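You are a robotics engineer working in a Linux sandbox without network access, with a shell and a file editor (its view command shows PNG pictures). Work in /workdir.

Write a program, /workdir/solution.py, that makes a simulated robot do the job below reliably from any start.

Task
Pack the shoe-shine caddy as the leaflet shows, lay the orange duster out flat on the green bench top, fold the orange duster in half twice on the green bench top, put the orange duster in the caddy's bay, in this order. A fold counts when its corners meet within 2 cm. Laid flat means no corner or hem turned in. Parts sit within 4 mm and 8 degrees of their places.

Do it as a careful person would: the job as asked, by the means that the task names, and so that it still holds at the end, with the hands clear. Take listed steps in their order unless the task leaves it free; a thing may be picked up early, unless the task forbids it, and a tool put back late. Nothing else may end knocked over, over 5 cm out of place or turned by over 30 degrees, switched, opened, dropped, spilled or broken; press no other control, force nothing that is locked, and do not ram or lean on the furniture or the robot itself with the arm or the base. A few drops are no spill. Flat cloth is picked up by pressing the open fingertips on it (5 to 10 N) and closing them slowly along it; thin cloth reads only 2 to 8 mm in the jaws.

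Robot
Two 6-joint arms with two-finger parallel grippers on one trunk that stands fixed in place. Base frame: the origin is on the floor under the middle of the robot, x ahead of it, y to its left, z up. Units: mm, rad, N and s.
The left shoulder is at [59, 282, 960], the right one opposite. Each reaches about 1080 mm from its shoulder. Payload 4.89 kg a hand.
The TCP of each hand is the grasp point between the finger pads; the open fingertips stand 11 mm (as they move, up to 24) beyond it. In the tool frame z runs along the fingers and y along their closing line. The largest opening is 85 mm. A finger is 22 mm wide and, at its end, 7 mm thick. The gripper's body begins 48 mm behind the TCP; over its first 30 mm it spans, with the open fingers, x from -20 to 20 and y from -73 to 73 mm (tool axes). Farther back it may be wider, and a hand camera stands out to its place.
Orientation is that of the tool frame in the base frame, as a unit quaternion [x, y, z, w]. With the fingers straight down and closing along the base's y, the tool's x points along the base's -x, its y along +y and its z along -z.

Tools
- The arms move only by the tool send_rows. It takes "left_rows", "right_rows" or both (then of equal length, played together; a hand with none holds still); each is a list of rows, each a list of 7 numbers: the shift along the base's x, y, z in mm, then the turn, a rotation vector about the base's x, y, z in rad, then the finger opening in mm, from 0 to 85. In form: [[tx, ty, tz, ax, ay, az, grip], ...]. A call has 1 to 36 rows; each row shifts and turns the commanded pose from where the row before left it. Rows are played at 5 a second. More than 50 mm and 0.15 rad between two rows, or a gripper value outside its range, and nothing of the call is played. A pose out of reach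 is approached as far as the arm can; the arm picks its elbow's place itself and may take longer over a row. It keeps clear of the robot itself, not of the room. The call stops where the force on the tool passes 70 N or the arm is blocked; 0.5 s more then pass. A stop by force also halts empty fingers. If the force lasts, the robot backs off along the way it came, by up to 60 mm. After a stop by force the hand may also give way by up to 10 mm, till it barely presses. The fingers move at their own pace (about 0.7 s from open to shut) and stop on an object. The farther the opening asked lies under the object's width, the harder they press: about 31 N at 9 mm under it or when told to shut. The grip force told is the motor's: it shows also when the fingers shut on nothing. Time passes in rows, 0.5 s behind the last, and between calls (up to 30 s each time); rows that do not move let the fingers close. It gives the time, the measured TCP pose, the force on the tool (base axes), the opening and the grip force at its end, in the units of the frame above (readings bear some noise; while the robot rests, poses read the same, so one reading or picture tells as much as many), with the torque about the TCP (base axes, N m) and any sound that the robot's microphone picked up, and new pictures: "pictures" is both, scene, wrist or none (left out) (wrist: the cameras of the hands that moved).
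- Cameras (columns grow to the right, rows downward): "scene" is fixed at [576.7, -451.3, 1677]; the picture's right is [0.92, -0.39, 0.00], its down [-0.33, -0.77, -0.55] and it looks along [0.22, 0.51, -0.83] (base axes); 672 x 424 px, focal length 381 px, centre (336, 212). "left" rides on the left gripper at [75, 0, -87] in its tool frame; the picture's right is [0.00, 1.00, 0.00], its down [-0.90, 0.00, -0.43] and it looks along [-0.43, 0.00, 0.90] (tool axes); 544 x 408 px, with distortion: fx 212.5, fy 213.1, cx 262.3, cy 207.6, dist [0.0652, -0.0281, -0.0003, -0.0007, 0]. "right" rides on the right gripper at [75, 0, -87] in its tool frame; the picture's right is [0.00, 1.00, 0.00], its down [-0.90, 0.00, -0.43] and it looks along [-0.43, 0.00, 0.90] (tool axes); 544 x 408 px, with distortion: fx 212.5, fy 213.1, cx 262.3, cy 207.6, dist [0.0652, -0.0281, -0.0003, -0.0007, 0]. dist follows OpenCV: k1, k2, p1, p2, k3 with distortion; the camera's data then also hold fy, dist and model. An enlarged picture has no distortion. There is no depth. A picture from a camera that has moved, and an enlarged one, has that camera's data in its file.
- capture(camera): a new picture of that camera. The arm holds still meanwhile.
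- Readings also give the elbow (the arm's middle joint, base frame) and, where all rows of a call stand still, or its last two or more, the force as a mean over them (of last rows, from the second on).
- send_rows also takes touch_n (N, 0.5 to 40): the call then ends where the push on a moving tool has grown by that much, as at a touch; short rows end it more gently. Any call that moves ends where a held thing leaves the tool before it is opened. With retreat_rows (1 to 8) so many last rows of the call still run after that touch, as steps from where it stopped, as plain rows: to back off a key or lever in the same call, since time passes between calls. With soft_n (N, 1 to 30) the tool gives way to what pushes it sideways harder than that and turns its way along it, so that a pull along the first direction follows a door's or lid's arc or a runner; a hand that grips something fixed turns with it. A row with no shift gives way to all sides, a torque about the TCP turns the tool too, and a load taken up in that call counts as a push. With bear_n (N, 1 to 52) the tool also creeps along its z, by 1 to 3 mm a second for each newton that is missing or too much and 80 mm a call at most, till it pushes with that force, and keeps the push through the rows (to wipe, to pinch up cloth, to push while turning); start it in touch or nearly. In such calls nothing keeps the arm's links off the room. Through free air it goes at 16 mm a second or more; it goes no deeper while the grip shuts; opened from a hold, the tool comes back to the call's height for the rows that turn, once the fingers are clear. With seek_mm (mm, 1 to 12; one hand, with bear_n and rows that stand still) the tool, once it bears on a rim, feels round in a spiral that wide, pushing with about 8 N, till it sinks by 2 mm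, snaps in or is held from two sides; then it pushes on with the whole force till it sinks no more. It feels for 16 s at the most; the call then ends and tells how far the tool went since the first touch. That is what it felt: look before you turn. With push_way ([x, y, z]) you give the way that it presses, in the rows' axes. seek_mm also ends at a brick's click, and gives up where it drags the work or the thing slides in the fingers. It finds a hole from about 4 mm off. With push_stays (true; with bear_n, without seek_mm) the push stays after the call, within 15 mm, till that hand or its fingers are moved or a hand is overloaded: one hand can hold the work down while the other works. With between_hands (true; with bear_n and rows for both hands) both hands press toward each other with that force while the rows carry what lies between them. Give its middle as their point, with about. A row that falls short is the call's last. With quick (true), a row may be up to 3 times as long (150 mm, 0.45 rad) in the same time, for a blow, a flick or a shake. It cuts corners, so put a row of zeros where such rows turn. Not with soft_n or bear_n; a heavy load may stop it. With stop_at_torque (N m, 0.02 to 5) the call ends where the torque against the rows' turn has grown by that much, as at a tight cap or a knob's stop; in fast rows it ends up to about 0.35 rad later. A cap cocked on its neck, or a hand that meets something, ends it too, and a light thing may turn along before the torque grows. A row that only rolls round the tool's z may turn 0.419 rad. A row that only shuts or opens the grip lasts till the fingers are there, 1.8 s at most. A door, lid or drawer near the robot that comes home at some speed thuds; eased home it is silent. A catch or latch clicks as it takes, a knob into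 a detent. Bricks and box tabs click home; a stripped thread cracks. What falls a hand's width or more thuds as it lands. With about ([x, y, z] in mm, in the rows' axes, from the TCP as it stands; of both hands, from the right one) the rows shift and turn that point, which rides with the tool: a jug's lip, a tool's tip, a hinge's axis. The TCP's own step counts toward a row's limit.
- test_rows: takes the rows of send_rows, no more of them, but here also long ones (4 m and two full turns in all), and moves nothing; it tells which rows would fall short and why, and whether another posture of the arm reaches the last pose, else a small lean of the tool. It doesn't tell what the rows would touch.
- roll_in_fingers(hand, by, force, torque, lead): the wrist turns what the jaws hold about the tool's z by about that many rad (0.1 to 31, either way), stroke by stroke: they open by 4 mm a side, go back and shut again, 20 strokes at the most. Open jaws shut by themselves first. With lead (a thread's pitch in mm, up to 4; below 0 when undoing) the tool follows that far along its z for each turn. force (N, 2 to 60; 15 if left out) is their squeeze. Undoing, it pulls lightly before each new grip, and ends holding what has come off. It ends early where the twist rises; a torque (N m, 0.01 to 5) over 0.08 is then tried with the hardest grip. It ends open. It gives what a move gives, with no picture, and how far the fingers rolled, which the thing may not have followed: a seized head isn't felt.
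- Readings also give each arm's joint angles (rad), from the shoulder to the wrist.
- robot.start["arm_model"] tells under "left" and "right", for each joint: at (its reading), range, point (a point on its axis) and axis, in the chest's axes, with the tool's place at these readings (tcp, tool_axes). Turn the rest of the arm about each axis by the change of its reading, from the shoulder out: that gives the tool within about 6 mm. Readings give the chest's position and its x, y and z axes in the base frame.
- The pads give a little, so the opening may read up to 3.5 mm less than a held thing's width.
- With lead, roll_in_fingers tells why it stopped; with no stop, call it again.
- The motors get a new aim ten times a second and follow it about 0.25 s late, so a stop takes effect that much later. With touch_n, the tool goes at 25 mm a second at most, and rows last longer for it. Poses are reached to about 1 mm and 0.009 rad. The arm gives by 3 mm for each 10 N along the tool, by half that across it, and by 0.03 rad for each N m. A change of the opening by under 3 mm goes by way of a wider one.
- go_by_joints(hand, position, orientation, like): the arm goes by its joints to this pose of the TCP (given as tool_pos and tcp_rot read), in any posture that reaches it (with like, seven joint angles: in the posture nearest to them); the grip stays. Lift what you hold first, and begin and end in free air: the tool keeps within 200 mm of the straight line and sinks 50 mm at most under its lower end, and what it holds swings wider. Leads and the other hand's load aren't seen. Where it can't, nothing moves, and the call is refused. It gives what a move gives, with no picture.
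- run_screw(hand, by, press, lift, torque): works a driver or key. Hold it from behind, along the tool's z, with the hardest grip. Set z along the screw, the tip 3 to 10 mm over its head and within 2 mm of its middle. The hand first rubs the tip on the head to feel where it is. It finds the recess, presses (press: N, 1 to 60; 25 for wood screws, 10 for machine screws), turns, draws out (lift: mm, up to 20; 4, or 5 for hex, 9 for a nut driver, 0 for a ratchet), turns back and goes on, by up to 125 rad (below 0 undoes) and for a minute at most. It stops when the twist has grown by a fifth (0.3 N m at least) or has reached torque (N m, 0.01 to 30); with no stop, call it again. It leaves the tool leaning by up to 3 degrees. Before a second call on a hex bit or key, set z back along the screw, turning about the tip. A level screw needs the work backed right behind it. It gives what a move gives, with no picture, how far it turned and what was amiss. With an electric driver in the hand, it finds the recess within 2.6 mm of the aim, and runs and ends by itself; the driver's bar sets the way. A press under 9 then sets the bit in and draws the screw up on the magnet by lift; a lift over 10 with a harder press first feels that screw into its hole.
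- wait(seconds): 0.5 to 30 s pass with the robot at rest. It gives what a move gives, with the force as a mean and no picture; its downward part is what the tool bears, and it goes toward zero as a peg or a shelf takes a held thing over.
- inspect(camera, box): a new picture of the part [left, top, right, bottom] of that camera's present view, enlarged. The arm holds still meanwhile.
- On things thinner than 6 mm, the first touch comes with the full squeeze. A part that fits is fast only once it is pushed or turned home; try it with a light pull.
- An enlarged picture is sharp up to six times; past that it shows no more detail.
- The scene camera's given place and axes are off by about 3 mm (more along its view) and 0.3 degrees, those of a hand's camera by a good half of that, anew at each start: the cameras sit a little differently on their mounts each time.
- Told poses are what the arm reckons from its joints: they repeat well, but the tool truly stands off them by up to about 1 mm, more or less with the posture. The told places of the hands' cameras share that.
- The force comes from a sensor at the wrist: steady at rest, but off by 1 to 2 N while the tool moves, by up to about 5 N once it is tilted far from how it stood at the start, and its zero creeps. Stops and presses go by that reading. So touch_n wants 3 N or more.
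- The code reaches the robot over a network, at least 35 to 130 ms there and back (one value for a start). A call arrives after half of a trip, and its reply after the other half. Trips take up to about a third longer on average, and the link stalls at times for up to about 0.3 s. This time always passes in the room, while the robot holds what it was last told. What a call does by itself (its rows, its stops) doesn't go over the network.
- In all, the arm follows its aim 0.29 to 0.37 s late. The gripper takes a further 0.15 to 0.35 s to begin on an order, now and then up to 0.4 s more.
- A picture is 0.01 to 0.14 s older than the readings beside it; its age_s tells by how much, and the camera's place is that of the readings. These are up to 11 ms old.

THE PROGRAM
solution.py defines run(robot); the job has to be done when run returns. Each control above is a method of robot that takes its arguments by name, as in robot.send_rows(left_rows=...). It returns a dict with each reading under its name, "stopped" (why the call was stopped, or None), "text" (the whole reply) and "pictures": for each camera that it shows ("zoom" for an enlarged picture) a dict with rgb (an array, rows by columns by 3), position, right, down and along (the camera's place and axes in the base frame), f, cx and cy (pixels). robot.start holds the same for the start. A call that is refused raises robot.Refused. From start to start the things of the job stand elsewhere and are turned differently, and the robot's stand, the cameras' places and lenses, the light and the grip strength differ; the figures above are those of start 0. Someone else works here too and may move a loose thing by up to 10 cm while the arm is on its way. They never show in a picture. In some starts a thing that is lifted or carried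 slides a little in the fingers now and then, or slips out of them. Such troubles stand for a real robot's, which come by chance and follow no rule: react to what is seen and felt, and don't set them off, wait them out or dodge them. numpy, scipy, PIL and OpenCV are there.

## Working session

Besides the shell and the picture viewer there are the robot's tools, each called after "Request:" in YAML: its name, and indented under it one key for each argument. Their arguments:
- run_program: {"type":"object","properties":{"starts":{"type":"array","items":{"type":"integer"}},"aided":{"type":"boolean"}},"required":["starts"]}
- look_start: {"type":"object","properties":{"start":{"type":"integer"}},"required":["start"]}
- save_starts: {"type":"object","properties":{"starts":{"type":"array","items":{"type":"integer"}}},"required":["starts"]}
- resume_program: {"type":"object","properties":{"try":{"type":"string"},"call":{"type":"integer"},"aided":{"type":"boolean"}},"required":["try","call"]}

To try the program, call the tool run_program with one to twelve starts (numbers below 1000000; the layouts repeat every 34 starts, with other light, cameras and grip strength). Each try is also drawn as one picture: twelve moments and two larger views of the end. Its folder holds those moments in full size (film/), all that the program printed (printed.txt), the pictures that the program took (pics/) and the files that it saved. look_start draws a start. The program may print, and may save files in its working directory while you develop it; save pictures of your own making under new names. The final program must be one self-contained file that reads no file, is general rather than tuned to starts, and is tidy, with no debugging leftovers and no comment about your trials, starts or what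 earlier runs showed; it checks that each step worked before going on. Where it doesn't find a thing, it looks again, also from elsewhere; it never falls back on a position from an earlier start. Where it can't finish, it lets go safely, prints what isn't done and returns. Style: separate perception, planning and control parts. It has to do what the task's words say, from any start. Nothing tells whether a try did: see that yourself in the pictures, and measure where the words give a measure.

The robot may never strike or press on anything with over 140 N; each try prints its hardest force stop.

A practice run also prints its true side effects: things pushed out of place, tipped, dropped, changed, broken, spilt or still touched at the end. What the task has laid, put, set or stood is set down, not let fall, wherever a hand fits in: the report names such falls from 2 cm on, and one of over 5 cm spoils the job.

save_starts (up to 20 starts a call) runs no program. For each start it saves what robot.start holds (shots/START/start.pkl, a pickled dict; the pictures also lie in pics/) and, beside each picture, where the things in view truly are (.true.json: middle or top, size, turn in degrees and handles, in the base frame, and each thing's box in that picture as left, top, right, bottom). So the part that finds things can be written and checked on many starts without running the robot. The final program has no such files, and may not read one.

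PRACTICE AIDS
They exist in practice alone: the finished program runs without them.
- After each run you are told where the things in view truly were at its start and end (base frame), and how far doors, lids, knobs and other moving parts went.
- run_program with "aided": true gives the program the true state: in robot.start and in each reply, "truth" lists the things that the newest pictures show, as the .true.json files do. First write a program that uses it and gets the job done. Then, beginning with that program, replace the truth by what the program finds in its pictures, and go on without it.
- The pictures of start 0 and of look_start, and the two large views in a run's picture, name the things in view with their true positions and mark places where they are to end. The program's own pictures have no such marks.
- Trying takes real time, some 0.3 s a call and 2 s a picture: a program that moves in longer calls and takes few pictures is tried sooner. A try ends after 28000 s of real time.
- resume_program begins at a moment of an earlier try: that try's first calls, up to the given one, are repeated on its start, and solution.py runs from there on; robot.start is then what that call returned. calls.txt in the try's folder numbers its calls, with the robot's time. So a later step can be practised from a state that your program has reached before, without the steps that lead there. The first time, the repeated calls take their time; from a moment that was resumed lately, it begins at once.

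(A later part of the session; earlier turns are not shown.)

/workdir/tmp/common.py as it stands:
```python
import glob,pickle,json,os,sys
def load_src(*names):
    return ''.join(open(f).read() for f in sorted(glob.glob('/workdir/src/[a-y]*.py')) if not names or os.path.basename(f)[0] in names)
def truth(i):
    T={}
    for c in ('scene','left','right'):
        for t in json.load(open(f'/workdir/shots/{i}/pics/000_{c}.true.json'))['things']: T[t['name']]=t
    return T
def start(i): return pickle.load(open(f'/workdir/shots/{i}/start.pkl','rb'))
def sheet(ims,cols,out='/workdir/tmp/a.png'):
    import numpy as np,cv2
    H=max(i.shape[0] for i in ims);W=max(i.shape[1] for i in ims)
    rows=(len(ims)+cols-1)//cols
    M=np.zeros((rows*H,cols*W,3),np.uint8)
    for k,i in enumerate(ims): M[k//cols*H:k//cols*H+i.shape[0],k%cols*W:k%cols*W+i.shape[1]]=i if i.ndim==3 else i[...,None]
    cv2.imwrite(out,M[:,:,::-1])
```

```bash
cd /workdir; for s in 68 70 73 75 80 85 87 76; do echo "=== $s"; sed -n '/^PACKED/,$p' runs/090_start$s/dev.txt | grep -v "call \|caddy\|neaten" | sed 's/ r[0-9]*\]/]/' | cut -c1-110 | awk '{printf "%s | ", $0} /seen|FOLD|STOW/ {printf "\n"}' | head -42; done 2>&1 | cut -c1-200 | head -230
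```

```text
=== 68
PACKED | [238 495] seen  0.27/0.26 3:0.9 0:0.1 -:0.1 1:0.1  | 
[247 517] pinched  l:2 w2.4 g10 | [255 540] seen  0.26/0.26 0:0.4 -:0.3 -:0.2 -:0.1  | 
[263 565] pinched  l:0 r:- w2.4 g15 w4.1 g40 | [282 608] seen  0.43/0.43 3:0.3 1:0.2 -:0.1 -:0.1  | 
[289 628] pinched  l:- r:3 w2.4 g25 w2.4 g36 | [314 678] seen  0.83/0.8 in 52 true [-62, -72, -2, -63] z [0, 1, 5, 14]  | 
[322 697] pinched  l:- r:2 w3.1 g30 w2.4 g24 | [333 723] seen  0.91/0.89 in 70 true [-74, -48, 1, 1] z [3, 18, 0, 0]  | 
[340 744] pinched  l:0 r:3 w2.4 g31 w2.4 g29 | [355 778] seen  1.01/0.98 in 5 true [-7, -10, -6, 1] z [12, 13, 7, 15]  | 
FLAT | [362 800] pinched  l:0 r:3 w2.4 g15 w1.9 g36 | [368 818] seen  0.50/0.5 [122, 280, 133, 260, 294, 302] box [138, 283] top 760.0  | 
FOLD1 [54, 36, 40] [83, -10, 9] [-56, 19, 12] True | 
[407 890] seen  0.51/0.51 [281, 134, 264, 127, 305, 300] box [283, 139] top 760.0  | 
FOLD1 [0, 0, 0] [62, -53, 10] [-33, 44, 13] True | 
duster: the second fold is out of reach; looking again | [410 894] seen  0.51/0.51 [283, 135, 266, 127, 306, 302] box [284, 139] top 760.0  | 
[416 907] pinched  r:- w4.3 g28 | [422 921] seen  0.25/0.23 -:0.5 -:0.2 -:0.1 -:0.1  | 
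[433 953] pinched  l:- r:- w4.1 g36 w4.1 g40 | [442 980] seen  0.34/0.34 -:0.7 2:0.4 0:0.2 -:0.2  | 
[450 1005] pinched  l:- r:0 w3.6 g13 w1.9 g28 | [467 1045] seen  0.73/0.72 2:0.9 1:0.8 -:0.5 0:0.1  | 
[474 1068] pinched  l:2 r:1 w2.4 g34 w2.4 g21 | [493 1108] seen  1.02/0.98 in 7 true [-9, 4, -2, -4] z [0, 18, 12, 8]  | 
FLAT | [500 1128] pinched  l:2 r:1 w2.4 g32 w2.4 g40 | [506 1144] seen  0.50/0.5 [131, 277, 131, 262, 296, 303] box [140, 284] top 769.0  | 
FOLD1 [58, 0, 69] [-68, 10, 7] [-58, 1, 9] True | 
[532 1195] seen  0.52/0.51 [133, 274, 131, 276, 308, 303] box [141, 279] top 753.0  | 
FOLD1 [0, 0, 0] [1, 8, 3] [0, 7, 5] True | 
[538 1209] pinched  r:- w4.1 g40 | [539 1213] laid  3.6 | [543 1223] seen  0.26/0.27 [134, 133, 136, 137, 192, 190] box [141, 141] top 763.0  | 
FOLD2 [0, 23, 0] SPREAD 20 xy 16 [[7, 0, 3], [5, 6, 6], [-4, 11, 16]] True | 
[552 1242] seen  0.26/0.27 [135, 133, 135, 137, 192, 190] box [141, 141] top 760.0  | 
FOLD2 [0, 0, 0] SPREAD 18 xy 14 [[7, 0, 3], [5, 5, 5], [-4, 9, 15]] True | 
[560 1260] pinched  r:2 w4.8 g27 | [562 1269] laid  4.8 | [567 1276] seen  0.25/0.26 [128, 131, 136, 133, 186, 189] box [141, 139] top 783.0  | 
STOWED SPREAD 24 xy 15 [[4, -1, 5], [-4, 12, 6], [-2, -1, 24]] wall -13 turn -2 True | 
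DONE | real 1687.8868083953857 | === 70
PACKED | [198 397] seen  0.38/0.37 3:0.7 2:0.7 0:0.2 -:0.1  | 
[208 425] pinched  l:3 r:1 w2.3 g35 w2.3 g10 | [223 465] seen  0.44/0.43 0:0.8 -:0.7 3:0.2 -:0.2  | 
[230 488] pinched  l:3 r:0 w2.0 g34 w1.6 g22 | duster: it is not in the jaws; looking again | [238 505] seen  0.44/0.44 0:0.6 -:0.6 3:0.1 -:0.1  | 
[245 523] pinched  l:3 r:0 w2.7 g44 w2.0 g34 | [272 574] seen  0.99/0.98 in 47 true [1, 2, -47, -54] z [10, 0, 2, 8]  | 
[279 598] pinched  l:2 r:1 w2.3 g24 w2.0 g28 | [296 634] seen  1.02/1.0 in 5 true [2, 0, 1, -6] z [0, 8, 8, 2]  | 
FLAT | [303 657] pinched  r:0 l:3 w2.3 g15 w2.3 g32 | [315 684] seen  0.51/0.52 [269, 132, 277, 130, 302, 303] box [281, 137] top 760.0  | 
FOLD1 [11, 0, 0] [-8, 2, 13] [-4, 0, 6] True | 
[321 697] pinched  l:- w4.7 g45 | [322 702] laid  4.3 | [326 713] seen  0.26/0.28 [136, 136, 134, 132, 189, 192] box [139, 141] top 767.0  | 
FOLD2 [0, 23, 28] SPREAD 15 xy 15 [[2, 9, 4], [-11, 3, 5], [-1, 0, 8]] True | 
[348 752] seen  0.26/0.27 [134, 135, 134, 133, 190, 190] box [139, 141] top 756.0  | 
FOLD2 [0, 0, 6] SPREAD 11 xy 11 [[2, 7, 4], [0, 0, 5], [-7, 0, 6]] True | 
[358 775] pinched  l:2 w5.1 g30 | [360 787] laid  4.7 | [366 798] seen  0.26/0.26 [143, 127, 118, 136, 185, 185] box [144, 148] top 782.0  | 
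STOWED SPREAD 21 xy 21 [[-11, -3, 4], [-11, -9, 5], [-7, -19, 5]] wall -3 turn -3 True | 
DONE | real 989.476544380188 | === 73
PACKED | [201 406] seen  0.43/0.44 2:0.8 0:0.8 3:0.8 1:0.0  | 
[208 431] pinched  l:0 r:2 w2.7 g18 w2.7 g12 | [225 473] seen  0.43/0.44 1:0.7 0:0.2 -:0.1 2:0.1  | 
[233 501] pinched  l:1 r:2 w2.7 g18 w2.3 g12 | [252 543] seen  0.55/0.56 1:0.9 2:0.1 0:0.1  | 
[262 572] pinched  l:1 r:2 w2.7 g11 w0.0 g17 | duster: it is not in the jaws; looking again | [269 588] seen  0.55/0.56 1:0.7 2:0.2 0:0.1 0:0.1  | 
[279 616] pinched  l:1 r:2 w2.7 g10 w7.2 g21 | [296 653] seen  0.91/0.89 in 29 true [3, -21, -44, -32] z [3, 0, 16, 0]  | 
[306 683] pinched  l:0 r:- w1.9 g8 w2.3 g29 | [331 732] seen  1.00/0.97 in 18 true [-3, 1, -12, -20] z [0, 8, 0, 25]  | 
    wipe -150deg [18] | [341 753] seen  1.01/1.0 in 35 true [2, 4, -2, -9] z [2, 7, 0, 15]  | 
[351 781] pinched  l:1 r:2 w1.9 g4 w2.3 g15 | [376 828] seen  1.02/1.0 in 21 true [7, 7, -23, -29] z [3, 0, 12, 0]  | 
[383 848] pinched  l:0 r:- w6.8 g20 w3.0 g29 | [398 883] seen  1.03/1.0 in 12 true [7, 8, -6, -19] z [0, 4, 0, 20]  | 
    wipe -136deg [12] | [406 902] seen  1.03/1.0 in 8 true [7, 8, -2, -10] z [0, 4, 0, 21]  | 
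FLAT | [416 931] pinched  r:2 l:1 w2.3 g18 w2.7 g12 | [428 959] seen  0.51/0.52 [265, 126, 277, 135, 299, 303] box [281, 140] top 759.0  | 
FOLD1 [9, 0, 0] [-12, 1, 15] [-3, 5, 2] True | 
[434 972] pinched  l:- w6.1 g16 | [435 976] laid  3.4 | [439 983] seen  0.26/0.28 [134, 135, 134, 134, 187, 193] box [140, 143] top 774.0  | 
FOLD2 [20, 32, 15] SPREAD 44 xy 44 [[-30, 10, 4], [-5, 44, 5], [0, 11, 12]] True | 
[469 1036] seen  0.26/0.27 [131, 134, 134, 134, 186, 191] box [141, 144] top 760.0  | 
FOLD2 [0, 0, 0] SPREAD 41 xy 41 [[8, 22, 3], [-31, 7, 3], [1, 7, 8]] True | 
[479 1064] pinched  l:0 w6.5 g14 | [481 1076] laid  4.6 | [487 1088] seen  0.25/0.26 -:0.8 -:0.7 0:0.1 -:0.1  | 
STOWED SPREAD 38 xy 38 [[15, 10, 3], [25, 29, 3], [8, 24, 18]] wall 0 turn -6 False | 
duster: it does not lie folded in the bay; looking again | [490 1092] seen  0.26/0.26 -:0.9 -:0.6 -:0.1 -:0.1  | 
[501 1120] pinched  l:- w3.0 g19 | [508 1140] seen  0.30/0.29 [131, 129, 146, 141, 193, 194] box [160, 160] top 779.0  | 
[519 1170] pinched  l:- r:0 w3.4 g5 w1.9 g12 | [528 1198] seen  0.32/0.33 0:0.7 1:0.7 -:0.4 -:0.3  | 
[537 1226] pinched  l:- r:1 w6.1 g14 w0.0 g16 | duster: it is not in the jaws; looking again | [544 1242] seen  0.30/0.31 0:0.7 1:0.4 -:0.3 -:0.2  | 
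[551 1262] pinched  l:- r:0 w2.7 g29 w2.3 g29 | [560 1289] seen  0.30/0.3 -:0.2 -:0.1 -:0.1  | 
[570 1317] pinched  l:- r:- w2.7 g12 w5.7 g3 | [583 1350] seen  0.41/0.41 -:0.5 0:0.4 -:0.3 -:0.2  | 
[593 1380] pinched  l:- r:0 w2.3 g5 w2.7 g11 | [606 1411] seen  0.73/0.71 0:0.8 -:0.5 -:0.2 1:0.2  | 
[613 1437] pinched  l:0 r:1 w2.7 g12 w1.9 g14 | [628 1472] seen  1.02/1.0 in 17 true [-6, -2, -20, -17] z [2, 19, 14, 0]  | 
[638 1501] pinched  l:3 r:2 w0.0 g0 w1.9 g29 | duster: it is not in the jaws; looking again | [645 1518] seen  0.98/0.95 in 15 true [-5, -21, -26, -17] z [2, 20, 19, 0]  | 
[655 1547] pinched  l:3 r:2 w3.0 g13 w2.3 g29 | [680 1596] seen  0.89/0.88 in 34 true [1, -16, -24, -56] z [3, 0, 29, 1]  | 
[690 1625] pinched  l:0 r:1 w1.9 g9 w2.7 g11 | [705 1661] seen  1.01/0.98 in 16 true [-5, -6, -17, -19] z [3, 17, 9, 0]  | 
[715 1690] pinched  l:3 r:2 w2.3 g24 w2.3 g11 | [732 1726] seen  1.01/0.99 in 10 true [1, -3, -13, -10] z [1, 0, 10, 19]  | 
    wipe 139deg [10] | [740 1742] seen  1.01/0.99 in 10 true [1, -3, -12, -10] z [1, 0, 9, 19]  | 
FLAT | [750 1770] pinched  r:1 l:0 w2.7 g11 w2.7 g12 | [762 1798] seen  0.49/0.5 [263, 129, 274, 125, 291, 303] box [281, 136] top 760.0  | 
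FOLD1 [0, 0, 36] [-1, -1, 3] [-34, -11, 11] True | 
[776 1826] seen  0.49/0.5 [263, 129, 275, 125, 292, 303] box [280, 136] top 768.0  | 
FOLD1 [0, 0, 17] [-1, 0, 3] [-15, -4, 21] True | 
[784 1844] seen  0.49/0.5 [264, 128, 275, 125, 292, 304] box [280, 136] top 767.0  | 
FOLD1 [0, 0, 15] [-1, 0, 3] [-12, -4, 20] True | 
[792 1862] seen  0.49/0.5 [264, 128, 274, 125, 292, 303] box [280, 136] top 766.0  | 
FOLD1 [0, 0, 14] [-1, 0, 3] [-11, -5, 19] True | 
[798 1875] pinched  l:- w5.7 g19 | [799 1880] laid  4.9 | [803 1886] seen  0.25/0.27 [129, 134, 135, 127, 179, 191] box [138, 141] top 764.0  | 
FOLD2 [0, 29, 20] SPREAD 26 xy 26 [[8, -24, 3], [8, -24, 6], [2, -20, 15]] True | 
[826 1927] seen  0.25/0.27 [130, 134, 133, 129, 181, 191] box [139, 138] top 763.0  | 
=== 75
PACKED | [243 453] seen  0.29/0.3 3:0.6 -:0.3 -:0.1 0:0.1  | 
[250 475] pinched  l:3 r:- w2.9 g16 w3.2 g23 | [266 514] seen  0.66/0.65 0:0.9 -:0.3 3:0.2 3:0.1  | 
[274 536] pinched  l:0 r:- w2.9 g14 w8.7 g16 | [289 567] seen  0.91/0.89 0:0.8 2:0.5 -:0.2 -:0.1  | 
[296 587] pinched  l:0 r:- w2.3 g23 w2.9 g16 | [312 624] seen  0.85/0.84 0:0.9 2:0.8 -:0.2  | 
[320 646] pinched  l:- r:2 w1.7 g13 w2.3 g22 | [331 673] seen  0.91/0.89 0:0.8 2:0.8 -:0.2  | 
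[341 701] pinched  l:- r:2 w0.3 g0 w2.3 g17 | duster: it is not in the jaws; looking again | [348 717] seen  0.88/0.86 0:0.9 3:0.3 -:0.2 2:0.1  | 
[358 746] pinched  l:0 r:3 w2.3 g9 w2.0 g12 | [374 781] seen  1.01/0.99 in 6 true [-1, -3, -10, -6] z [9, 4, 6, 15]  | 
FLAT | [382 803] pinched  r:2 l:1 w2.3 g18 w2.3 g23 | [395 832] seen  0.51/0.51 [266, 125, 277, 132, 303, 298] box [280, 139] top 756.0  | 
FOLD1 [10, 0, 0] [-7, -1, 6] [4, 0, 2] True | 
[401 844] pinched  l:- w9.9 g23 | [402 848] laid  10.4 | [406 855] seen  0.32/0.33 -:0.8 0:0.7 -:0.5 -:0.4  | 
FOLD2 [0, 20, 0] SPREAD 133 xy 132 [[109, 44, 3], [130, 0, 8], [131, 7, 13]] False | 
duster: it is not folded neatly; looking again | [409 859] seen  0.33/0.33 -:0.9 0:0.7 -:0.5 -:0.4  | 
[420 888] pinched  l:- r:- w2.9 g9 w4.1 g23 | [431 915] seen  0.31/0.31 0:0.7 -:0.5 -:0.2 -:0.1  | 
[438 935] pinched  l:0 r:- w2.3 g20 w4.3 g23 | [449 961] seen  0.77/0.73 0:0.8 3:0.5 1:0.2 2:0.1  | 
[459 990] pinched  l:0 r:3 w2.9 g11 w2.9 g14 | [477 1028] seen  1.01/0.99 in 8 true [-7, 2, -4, -7] z [6, 0, 0, 13]  | 
FLAT | [487 1058] pinched  r:2 l:1 w2.3 g12 w0.0 g4 | duster: it is not in the jaws; looking again | [496 1075] seen  0.99/0.97 in 16 true [2, -2, -23, -5] z [5, 0, 0, 12]  | 
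[507 1104] pinched  l:1 r:2 w2.3 g15 w3.2 g3 | [531 1149] seen  1.02/0.99 in 10 true [-4, -10, 0, -4] z [2, 17, 5, 0]  | 
[542 1178] pinched  l:0 r:1 w2.3 g17 w2.3 g6 | [569 1228] seen  1.03/1.0 in 11 true [-4, 2, 3, -2] z [0, 13, 2, 0]  | 
[576 1250] pinched  l:1 r:2 w2.9 g15 w2.3 g21 | [592 1286] seen  1.02/1.0 in 10 true [4, 3, -1, -2] z [0, 1, 0, 0]  | 
FLAT | [603 1316] pinched  r:3 l:0 w0.0 g3 w2.3 g17 | duster: it is not in the jaws; looking again | [612 1333] seen  1.01/0.98 in 11 true [-6, 4, -13, 0] z [0, 1, 0, 3]  | 
[620 1353] pinched  l:0 r:3 w2.3 g23 w2.3 g20 | [636 1388] seen  1.02/1.0 in 15 true [-12, 4, -13, -5] z [19, 6, 6, 0]  | 
    wipe -144deg [15] | [644 1407] seen  0.68/0.69 1:0.8 2:0.8 0:0.5 -:0.2  | 
[654 1437] pinched  l:1 r:2 w2.0 g12 w2.9 g11 | [675 1478] seen  1.01/0.99 in 5 true [2, 0, -6, 5] z [0, 0, 8, 4]  | 
FLAT | [686 1508] pinched  r:3 l:0 w2.3 g10 w2.9 g11 | [699 1537] seen  0.51/0.51 [271, 133, 276, 134, 303, 306] box [279, 137] top 757.0  | 
FOLD1 [12, 0, 0] [-6, 5, 15] [-5, -1, 13] True | 
[705 1550] pinched  l:- w7.5 g23 | [706 1554] laid  6.4 | [710 1560] seen  0.26/0.27 [134, 135, 133, 134, 188, 191] box [138, 140] top 760.0  | 
FOLD2 [8, 10, 9] SPREAD 20 xy 12 [[-3, 1, 4], [-4, 2, 5], [-12, 1, 16]] True | 
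[720 1582] pinched  l:0 w4.9 g14 | [722 1594] laid  4.9 | [728 1605] seen  0.25/0.27 [135, 124, 125, 134, 180, 186] box [139, 141] top 774.0  | 
STOWED SPREAD 21 xy 9 [[-5, -1, 20], [3, 4, 20], [1, 0, 21]] wall -8 turn -2 True | 
DONE | real 1934.398311138153 | === 80
PACKED | [259 461] seen  0.26/0.26 3:0.8 1:0.4 -:0.3 -:0.1  | 
[266 480] pinched  l:- w3.6 g29 | [274 502] seen  0.26/0.25 0:0.6 1:0.3 -:0.1 -:0.1  | 
[281 525] pinched  l:0 r:- w1.6 g29 w3.2 g29 | [296 563] seen  0.34/0.35 1:0.7 -:0.5 0:0.3 -:0.2  | 
[306 591] pinched  l:0 r:1 w0.0 g1 w2.3 g18 | duster: it is not in the jaws; looking again | [313 606] seen  0.33/0.34 -:0.7 -:0.3 0:0.3 1:0.3  | 
[320 626] pinched  l:- r:- w4.3 g21 w2.3 g18 | [337 664] seen  0.37/0.38 1:0.5 0:0.2 -:0.1 2:0.1  | 
[344 682] pinched  l:0 r:1 w4.3 g21 w2.3 g21 | [359 718] seen  0.97/0.95 in 12 true [-17, 1, 3, 0] z [3, 12, 0, 0]  | 
[366 742] pinched  l:3 r:2 w2.3 g13 w2.3 g23 | [385 780] seen  1.03/1.0 in 12 true [3, -2, -9, -20] z [7, 0, 13, 14]  | 
    wipe 139deg [12] | [393 796] seen  1.02/1.0 in 5 true [2, -2, 0, -6] z [7, 0, 13, 16]  | 
FLAT | [400 816] pinched  r:1 l:0 w2.9 g19 w2.3 g17 | [412 842] seen  0.51/0.51 [127, 274, 131, 274, 302, 303] box [137, 280] top 758.0  | 
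FOLD1 [8, 0, 12] [-2, -2, 0] [0, -10, 0] True | 
[419 859] pinched  l:- w10.8 g28 | [420 863] laid  10.8 | [425 874] seen  0.29/0.3 [138, 155, 131, 148, 198, 206] box [141, 158] top 766.0  | 
FOLD2 [55, 59, 57] SPREAD 53 xy 53 [[8, 2, 1], [-45, 8, 2], [-17, 10, 11]] False | 
[469 946] seen  0.29/0.3 [133, 152, 133, 150, 198, 204] box [143, 156] top 760.0  | 
FOLD2 [49, 44, 37] SPREAD 55 xy 55 [[55, 4, 4], [50, 2, 5], [27, 8, 8]] False | 
[513 1018] seen  0.29/0.3 [133, 152, 134, 152, 200, 205] box [140, 158] top 759.0  | 
FOLD2 [48, 43, 38] SPREAD 51 xy 51 [[51, 3, 2], [48, 2, 3], [21, 6, 6]] False | 
[557 1089] seen  0.29/0.3 [133, 152, 135, 152, 200, 204] box [141, 157] top 759.0  | 
FOLD2 [48, 43, 37] SPREAD 51 xy 51 [[51, 7, 2], [50, 5, 3], [20, 7, 6]] False | 
duster: it is not folded neatly; looking again | [560 1092] seen  0.30/0.3 [134, 155, 136, 155, 204, 207] box [143, 159] top 759.0  | 
[570 1120] pinched  l:- r:1 w6.8 g20 w2.3 g6 | [588 1160] seen  0.50/0.49 2:0.7 -:0.4 1:0.2 -:0.2  | 
[595 1185] pinched  l:2 r:1 w2.9 g13 w1.3 g14 | duster: it is not in the jaws; looking again | [607 1212] seen  0.31/0.3 -:0.4 -:0.4 -:0.3 -:0.2  | 
[614 1230] pinched  l:- r:- w7.2 g24 w3.2 g29 | [632 1269] seen  0.44/0.43 3:0.7 -:0.4 2:0.1  | 
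[639 1294] pinched  l:3 r:2 w2.9 g14 w2.3 g14 | [654 1329] seen  0.97/0.93 in 21 true [-1, -39, -14, -10] z [8, 6, 19, 16]  | 
[662 1353] pinched  l:0 r:1 w2.9 g14 w2.3 g14 | [677 1386] seen  1.01/0.97 in 12 true [2, -23, -11, -24] z [2, 0, 0, 0]  | 
[688 1416] pinched  l:3 r:2 w2.3 g12 w2.9 g5 | [705 1452] seen  1.03/1.0 in 7 true [5, -9, 2, -8] z [6, 7, 15, 19]  | 
FLAT | [712 1470] pinched  r:1 l:0 w2.3 g20 w2.3 g18 | [724 1497] seen  0.51/0.52 [132, 277, 126, 277, 306, 305] box [137, 282] top 765.0  | 
FOLD1 [0, 0, 24] [1, 2, 1] [-13, -16, 9] True | 
[733 1516] seen  0.51/0.52 [132, 279, 127, 277, 308, 306] box [137, 281] top 758.0  | 
FOLD1 [0, 0, 0] [1, 3, 1] [1, -5, 1] True | 
[740 1532] pinched  l:- w7.2 g25 | [741 1537] laid  4.9 | [746 1547] seen  0.26/0.27 [136, 135, 131, 134, 191, 188] box [142, 142] top 770.0  | 
FOLD2 [0, 34, 19] SPREAD 20 xy 18 [[-2, 4, 1], [3, 7, 7], [-10, 16, 8]] True | 
[769 1586] seen  0.26/0.27 [134, 135, 136, 136, 191, 193] box [140, 143] top 759.0  | 
FOLD2 [0, 0, 0] SPREAD 10 xy 7 [[-1, 3, 1], [-3, 4, 6], [3, 7, 7]] True | 
[777 1604] pinched  r:2 w4.3 g28 | [779 1615] laid  4.0 | [784 1622] seen  0.25/0.26 [130, 132, 134, 124, 181, 187] box [142, 136] top 775.0  | 
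STOWED SPREAD 16 xy 15 [[-3, 3, 1], [2, 15, 5], [-6, 5, 11]] wall -4 turn 6 True | 
DONE | real 2213.115792274475 | === 85
PACKED | [231 432] seen  0.25/0.27 [139, 145, 144, 134, 199, 198] box [168, 157] top 813.0  | 
[237 447] pinched  l:- w8.0 g22 | [245 469] seen  0.27/0.26 1:0.8 0:0.3 3:0.3 -:0.2  | 
[255 498] pinched  l:3 r:1 w1.5 g5 w2.0 g29 | [272 540] seen  0.67/0.66 0:0.9 3:0.7 1:0.6  | 
[282 568] pinched  l:3 r:0 w2.5 g17 w2.8 g11 | [297 602] seen  1.02/0.99 in 5 true [4, 5, 2, 4] z [8, 0, 3, 9]  | 
FLAT | [304 626] pinched  r:1 l:2 w2.5 g28 w2.5 g15 | [316 653] seen  0.50/0.51 [131, 270, 131, 277, 304, 303] box [137, 281] top 755.0  | 
FOLD1 [0, 0, 0] [8, 2, 6] [-1, -3, 4] True | 
[322 667] pinched  r:- w5.2 g29 | [323 671] laid  4.8 | [327 677] seen  0.26/0.27 [135, 133, 137, 134, 190, 191] box [142, 139] top 762.0  | 
FOLD2 [0, 18, 0] SPREAD 12 xy 12 [[-4, -11, 1], [-3, -4, 2], [-8, -3, 4]] True | 
[336 693] seen  0.26/0.27 [136, 134, 136, 133, 190, 191] box [143, 138] top 762.0  | 
FOLD2 [0, 0, 0] SPREAD 13 xy 12 [[-3, -11, 1], [-4, -5, 2], [-9, -5, 7]] True | 
[344 710] pinched  r:3 w5.5 g18 | [346 720] laid  4.8 | [351 727] seen  0.23/0.24 -:0.6 -:0.6 0:0.4 -:0.3  | 
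STOWED SPREAD 19 xy 13 [[13, -2, 12], [11, -1, 13], [5, -9, 16]] wall -13 turn -9 True | 
DONE | real 837.6319944858551 | === 87
PACKED | [218 414] seen  0.31/0.31 3:0.7 -:0.3 1:0.1 0:0.1  | 
[226 439] pinched  l:3 r:- w2.9 g14 w2.1 g34 | [244 481] seen  0.81/0.8 in 42 true [3, -55, -11, -29] z [0, 1, 0, 0]  | 
[252 506] pinched  l:0 r:1 w2.9 g18 w2.5 g34 | [272 547] seen  1.02/1.0 in 5 true [4, 0, -2, 2] z [7, 11, 4, 10]  | 
FLAT | [280 573] pinched  r:2 l:3 w2.5 g18 w2.9 g14 | [292 600] seen  0.51/0.53 [272, 133, 275, 132, 304, 304] box [280, 138] top 757.0  | 
FOLD1 [10, 0, 15] [-4, 2, 6] [5, 6, 0] True | 
[300 618] seen  0.51/0.53 [273, 133, 276, 132, 305, 304] box [280, 137] top 753.0  | 
FOLD1 [0, 0, 0] [-3, 3, 5] [3, 3, 0] True | 
[309 640] pinched  l:- w7.2 g4 | [310 644] laid  3.6 | [314 651] seen  0.26/0.28 [142, 134, 134, 132, 188, 195] box [145, 138] top 766.0  | 
FOLD2 [24, 47, 34] SPREAD 29 xy 29 [[-3, 1, 2], [-28, 8, 5], [-3, 8, 10]] False | 
[351 716] seen  0.26/0.28 [137, 133, 134, 132, 188, 191] box [141, 140] top 760.0  | 
FOLD2 [0, 7, 0] SPREAD 21 xy 20 [[-19, -5, 1], [-2, 0, 2], [-3, 5, 10]] True | 
[361 738] pinched  l:3 w4.4 g24 | [363 750] laid  4.4 | [369 761] seen  0.25/0.26 [115, 134, 134, 128, 182, 179] box [138, 149] top 784.0  | 
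STOWED SPREAD 33 xy 26 [[-2, -20, 4], [-18, -19, 9], [-16, -21, 19]] wall 0 turn -6 True | 
DONE | real 862.7248640060425 | === 76
PACKED | [212 446] seen  0.33/0.34 3:0.9 2:0.9 -:0.2 -:0.2  | 
[222 470] pinched  l:- w3.5 g11 | [230 492] seen  0.30/0.28 -:0.2 -:0.2 -:0.1 -:0.1  | 
[238 513] pinched  l:- r:- w3.5 g25 w3.5 g30 | [254 552] seen  0.43/0.42 0:0.8 3:0.2 -:0.2 3:0.1  | 
[262 573] pinched  l:- r:0 w3.5 g41 w2.4 g34 | [278 609] seen  0.71/0.69 3:0.8 -:0.6 0:0.3 -:0.2  | 
[286 633] pinched  l:- r:3 w2.9 g41 w2.4 g22 | [305 670] seen  0.72/0.71 3:0.9 0:0.8 1:0.7 2:0.2  | 
[313 690] pinched  l:1 r:0 w2.4 g32 w2.4 g26 | [328 724] seen  0.99/0.96 in 18 true [-5, -12, 2, -36] z [8, 13, 0, 0]  | 
    wipe 136deg [11] | [336 741] seen  0.98/0.95 in 13 true [0, -10, 3, -32] z [7, 14, 0, 0]  | 
[343 759] pinched  l:2 r:3 w2.4 g33 w10.4 g39 | [358 792] seen  0.94/0.91 in 24 true [4, -34, 2, -46] z [0, 6, 6, 16]  | 
[366 814] pinched  l:1 r:0 w8.8 g40 w10.9 g38 | [389 856] seen  0.94/0.93 in 32 true [-8, -50, 4, -33] z [7, 18, 0, 0]  | 
[396 876] pinched  l:- r:3 w10.4 g39 w2.9 g35 | [413 912] seen  0.95/0.92 in 19 true [3, -35, -8, -45] z [0, 7, 3, 17]  | 
[420 932] pinched  l:1 r:0 w8.8 g41 w4.5 g41 | [447 979] seen  0.96/0.94 in 20 true [-10, -52, 2, -29] z [7, 13, 0, 1]  | 
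[458 1008] pinched  l:- r:3 w3.2 g41 w3.5 g11 | [483 1054] seen  0.95/0.92 in 21 true [2, -30, -10, -48] z [0, 4, 10, 16]  | 
[491 1075] pinched  l:1 r:0 w8.3 g40 w7.2 g24 | [516 1122] seen  0.83/0.82 in 50 true [-19, -66, 0, -68] z [8, 4, 0, 4]  | 
[523 1146] pinched  l:2 r:3 w5.6 g32 w2.9 g20 | [542 1184] seen  0.94/0.91 in 23 true [-2, -36, -13, -58] z [0, 5, 8, 10]  | 
[553 1214] pinched  l:1 r:0 w3.2 g41 w3.5 g7 | [580 1261] seen  0.93/0.92 in 25 true [-24, -58, -3, -57] z [0, 12, 0, 5]  | 
[588 1284] pinched  l:2 r:3 w6.1 g32 w4.5 g12 | [613 1330] seen  0.93/0.9 in 23 true [-12, -37, -15, -54] z [15, 5, 11, 9]  | 
[621 1352] pinched  l:1 r:0 w3.5 g41 w3.2 g37 | [646 1397] seen  0.77/0.75 2:0.9 -:0.7 3:0.5 1:0.2  | 
[654 1420] pinched  l:2 r:3 w3.2 g25 w3.5 g41 | [672 1457] seen  0.82/0.79 in 49 true [-29, -81, -28, -72] z [15, 3, 4, 10]  | 
[680 1477] pinched  l:1 r:2 w2.9 g36 w3.2 g30 | [699 1514] seen  0.80/0.78 in 49 true [-22, -100, -18, -69] z [21, 0, 20, 4]  | 
[706 1534] pinched  l:0 r:- w2.4 g25 w2.4 g40 | [715 1558] seen  0.83/0.79 in 44 true [-20, -94, -12, -90] z [0, 23, 0, 12]  | 
[721 1571] pinched  r:- w4.5 g27 | [727 1585] seen  0.23/0.23 -:0.2 1:0.1 3:0.1 -:0.1  | 
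[735 1608] pinched  l:2 r:- w3.2 g40 w0.0 g34 | duster: it is not in the jaws; looking again | [742 1625] seen  0.25/0.24 -:0.2 -:0.2 1:0.1 -:0.1  | 
[749 1640] pinched  r:- w3.2 g40 | [755 1655] seen  0.25/0.24 -:0.3 -:0.2 -:0.1 -:0.1  | 
[763 1678] pinched  l:- r:- w3.2 g32 w2.4 g24 | [774 1706] seen  0.28/0.27 -:0.4 -:0.2 -:0.2 -:0.1  | 
[780 1724] pinched  r:- w2.4 g18 | [786 1740] seen  0.28/0.27 -:0.6 0:0.4 -:0.2 -:0.1  | 
[794 1765] pinched  l:- r:0 w11.2 g38 w3.2 g15 | GAVE UP Trouble('the duster does not lie flat') | real 2466.4483003616333 | 
```

```bash
cd /workdir; cat tmp/sv.py; python3 tmp/sv.py 4 420 090_76:328,336,358,389,413,447 090_73:331,376 090_80:359,385,654,677 && echo ok
```

```text
# sv.py cols w run_start:n,n,.. ... : rectified looks at the duster with its true corners (robot at the bottom)
from common import *
exec(load_src('a','b','c'))
cols,w=int(sys.argv[1]),int(sys.argv[2]); ims=[]
for spec in sys.argv[3:]:
    r,ns=spec.split(':'); d=f'/workdir/runs/{r}'; ns=[int(x) for x in ns.split(',')]
    L={n:p for n,c,p,t in pickle.load(open(d+'/log.pkl','rb')) if c=='zoom' and n in ns}; S={x[0]:x for x in pickle.load(open(d+'/seen.pkl','rb'))}
    for n in ns:
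        _,o,t,m=S[n]; v=View(L[n]); c=(o.min(0)+o.max(0))/2; R=max(np.ptp(o,axis=0).max()/2+12,90); k=2*R/w; z=float(os.environ.get('Z',742))
        u,x=np.mgrid[R:-R:-k,R:-R:-k]; P=np.dstack([c[0]+u,c[1]+x,0*u+z]); im=v.sample(v.rgb,P).copy()
        for i,q in enumerate(np.array(t['own_corners'])):
            p=v.on_plane(v.project(q[None]),z)[0]; y,x=(R-(p[0]-c[0]))/k,(R-(p[1]-c[1]))/k
            cv2.circle(im,(int(x),int(y)),2,(0,0,255),-1); cv2.putText(im,f'{i}:{q[2]-741:.0f}',(int(np.clip(x+2,0,w-40)),int(np.clip(y+12,10,w-4))),0,.4,(255,255,255))
        cv2.putText(im,f"{r[-2:]}/{n}",(w//2-25,w//2),0,.5,(0,0,0)); ims.append(im)
sheet(ims,cols)Traceback (most recent call last):
  File "/workdir/tmp/sv.py", line 7, in <module>
    L={n:p for n,c,p,t in pickle.load(open(d+'/log.pkl','rb')) if c=='zoom' and n in ns}; S={x[0]:x for x in pickle.load(open(d+'/seen.pkl','rb'))}
                                      ~~~~^^^^^^^^^^^^^^^^^^^
FileNotFoundError: [Errno 2] No such file or directory: '/workdir/runs/090_76/log.pkl'
```

```bash
cd /workdir; python3 tmp/sv.py 4 420 090_start76:328,336,358,389,413,447 090_start73:331,376 090_start80:359,385,654,677 && echo ok
```

```text
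ok
```

View /workdir/tmp/a.png

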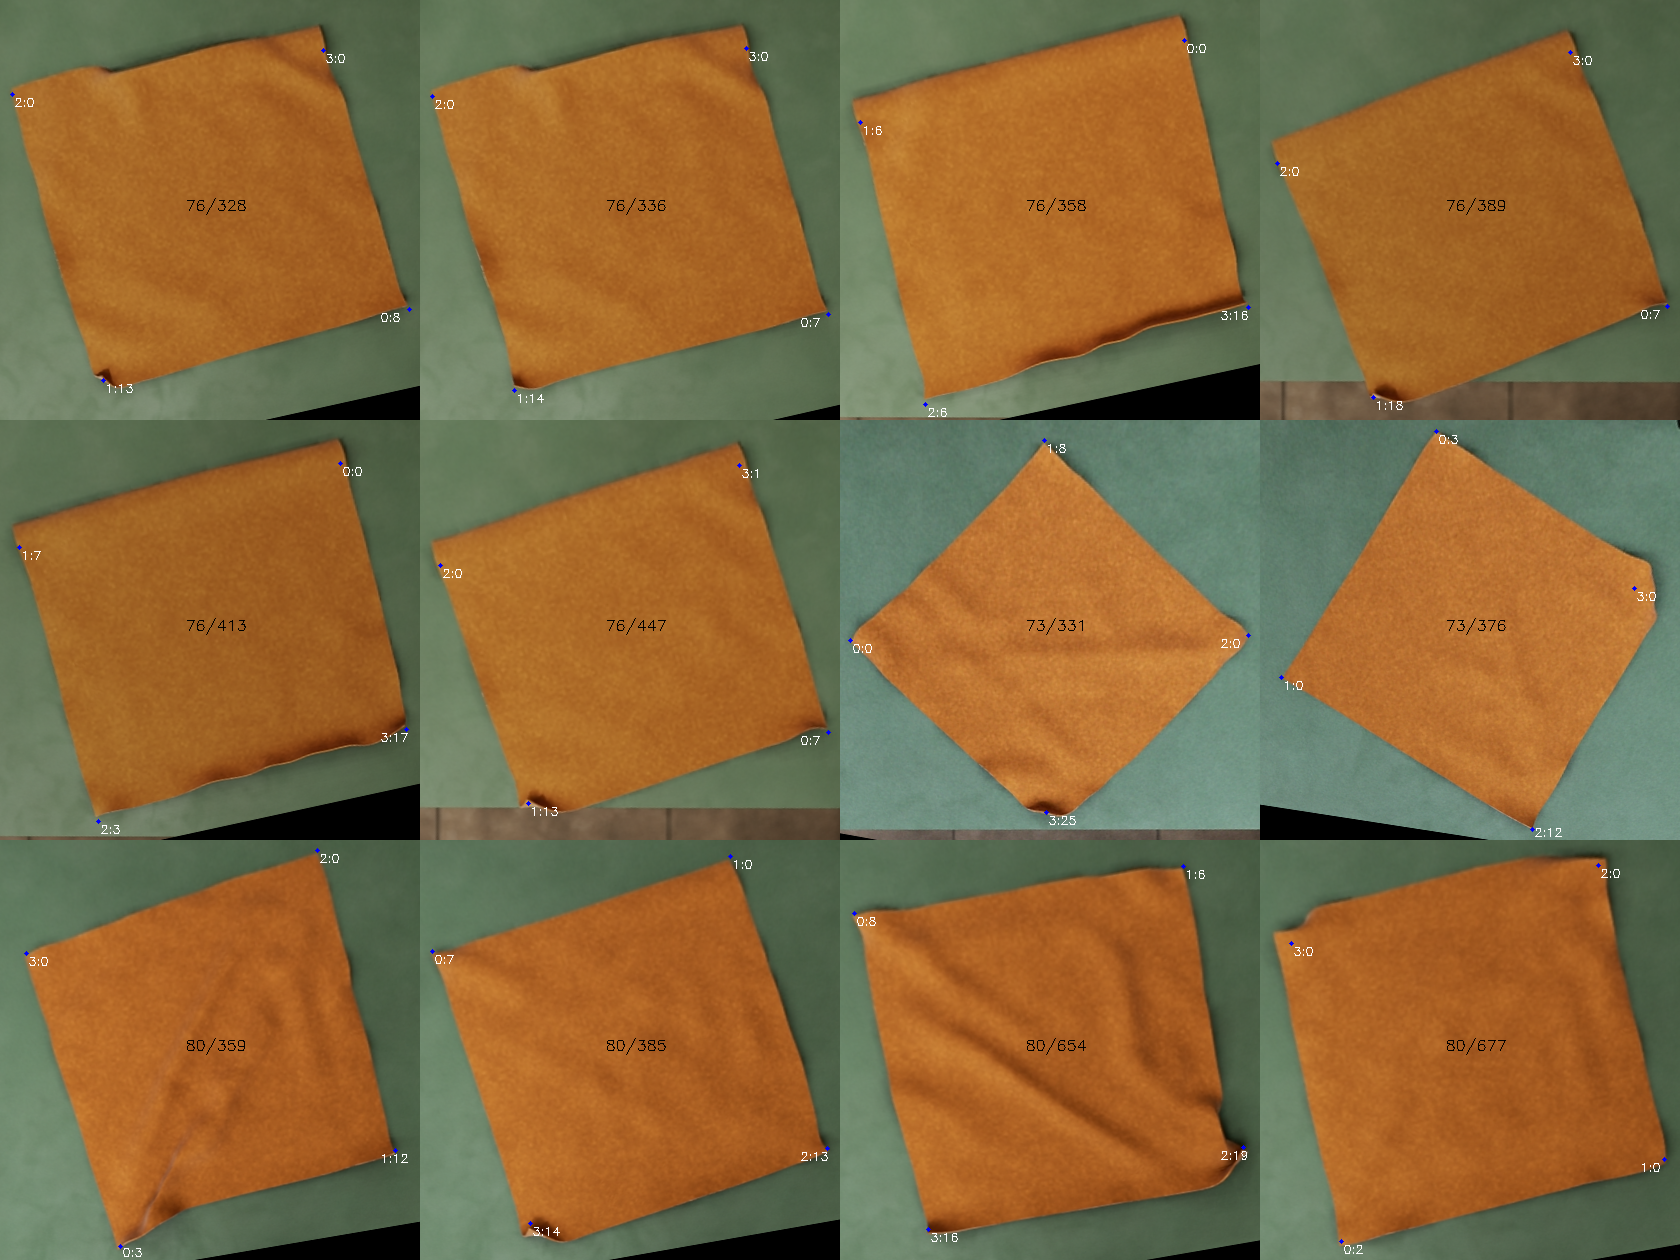

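```bash
cd /workdir; python3 tmp/sv.py 4 420 090_start68:355,368,407,506 090_start73:406,428,439,469 090_start75:395,406 090_start80:412,425 && echo ok
```

```text
ok
```

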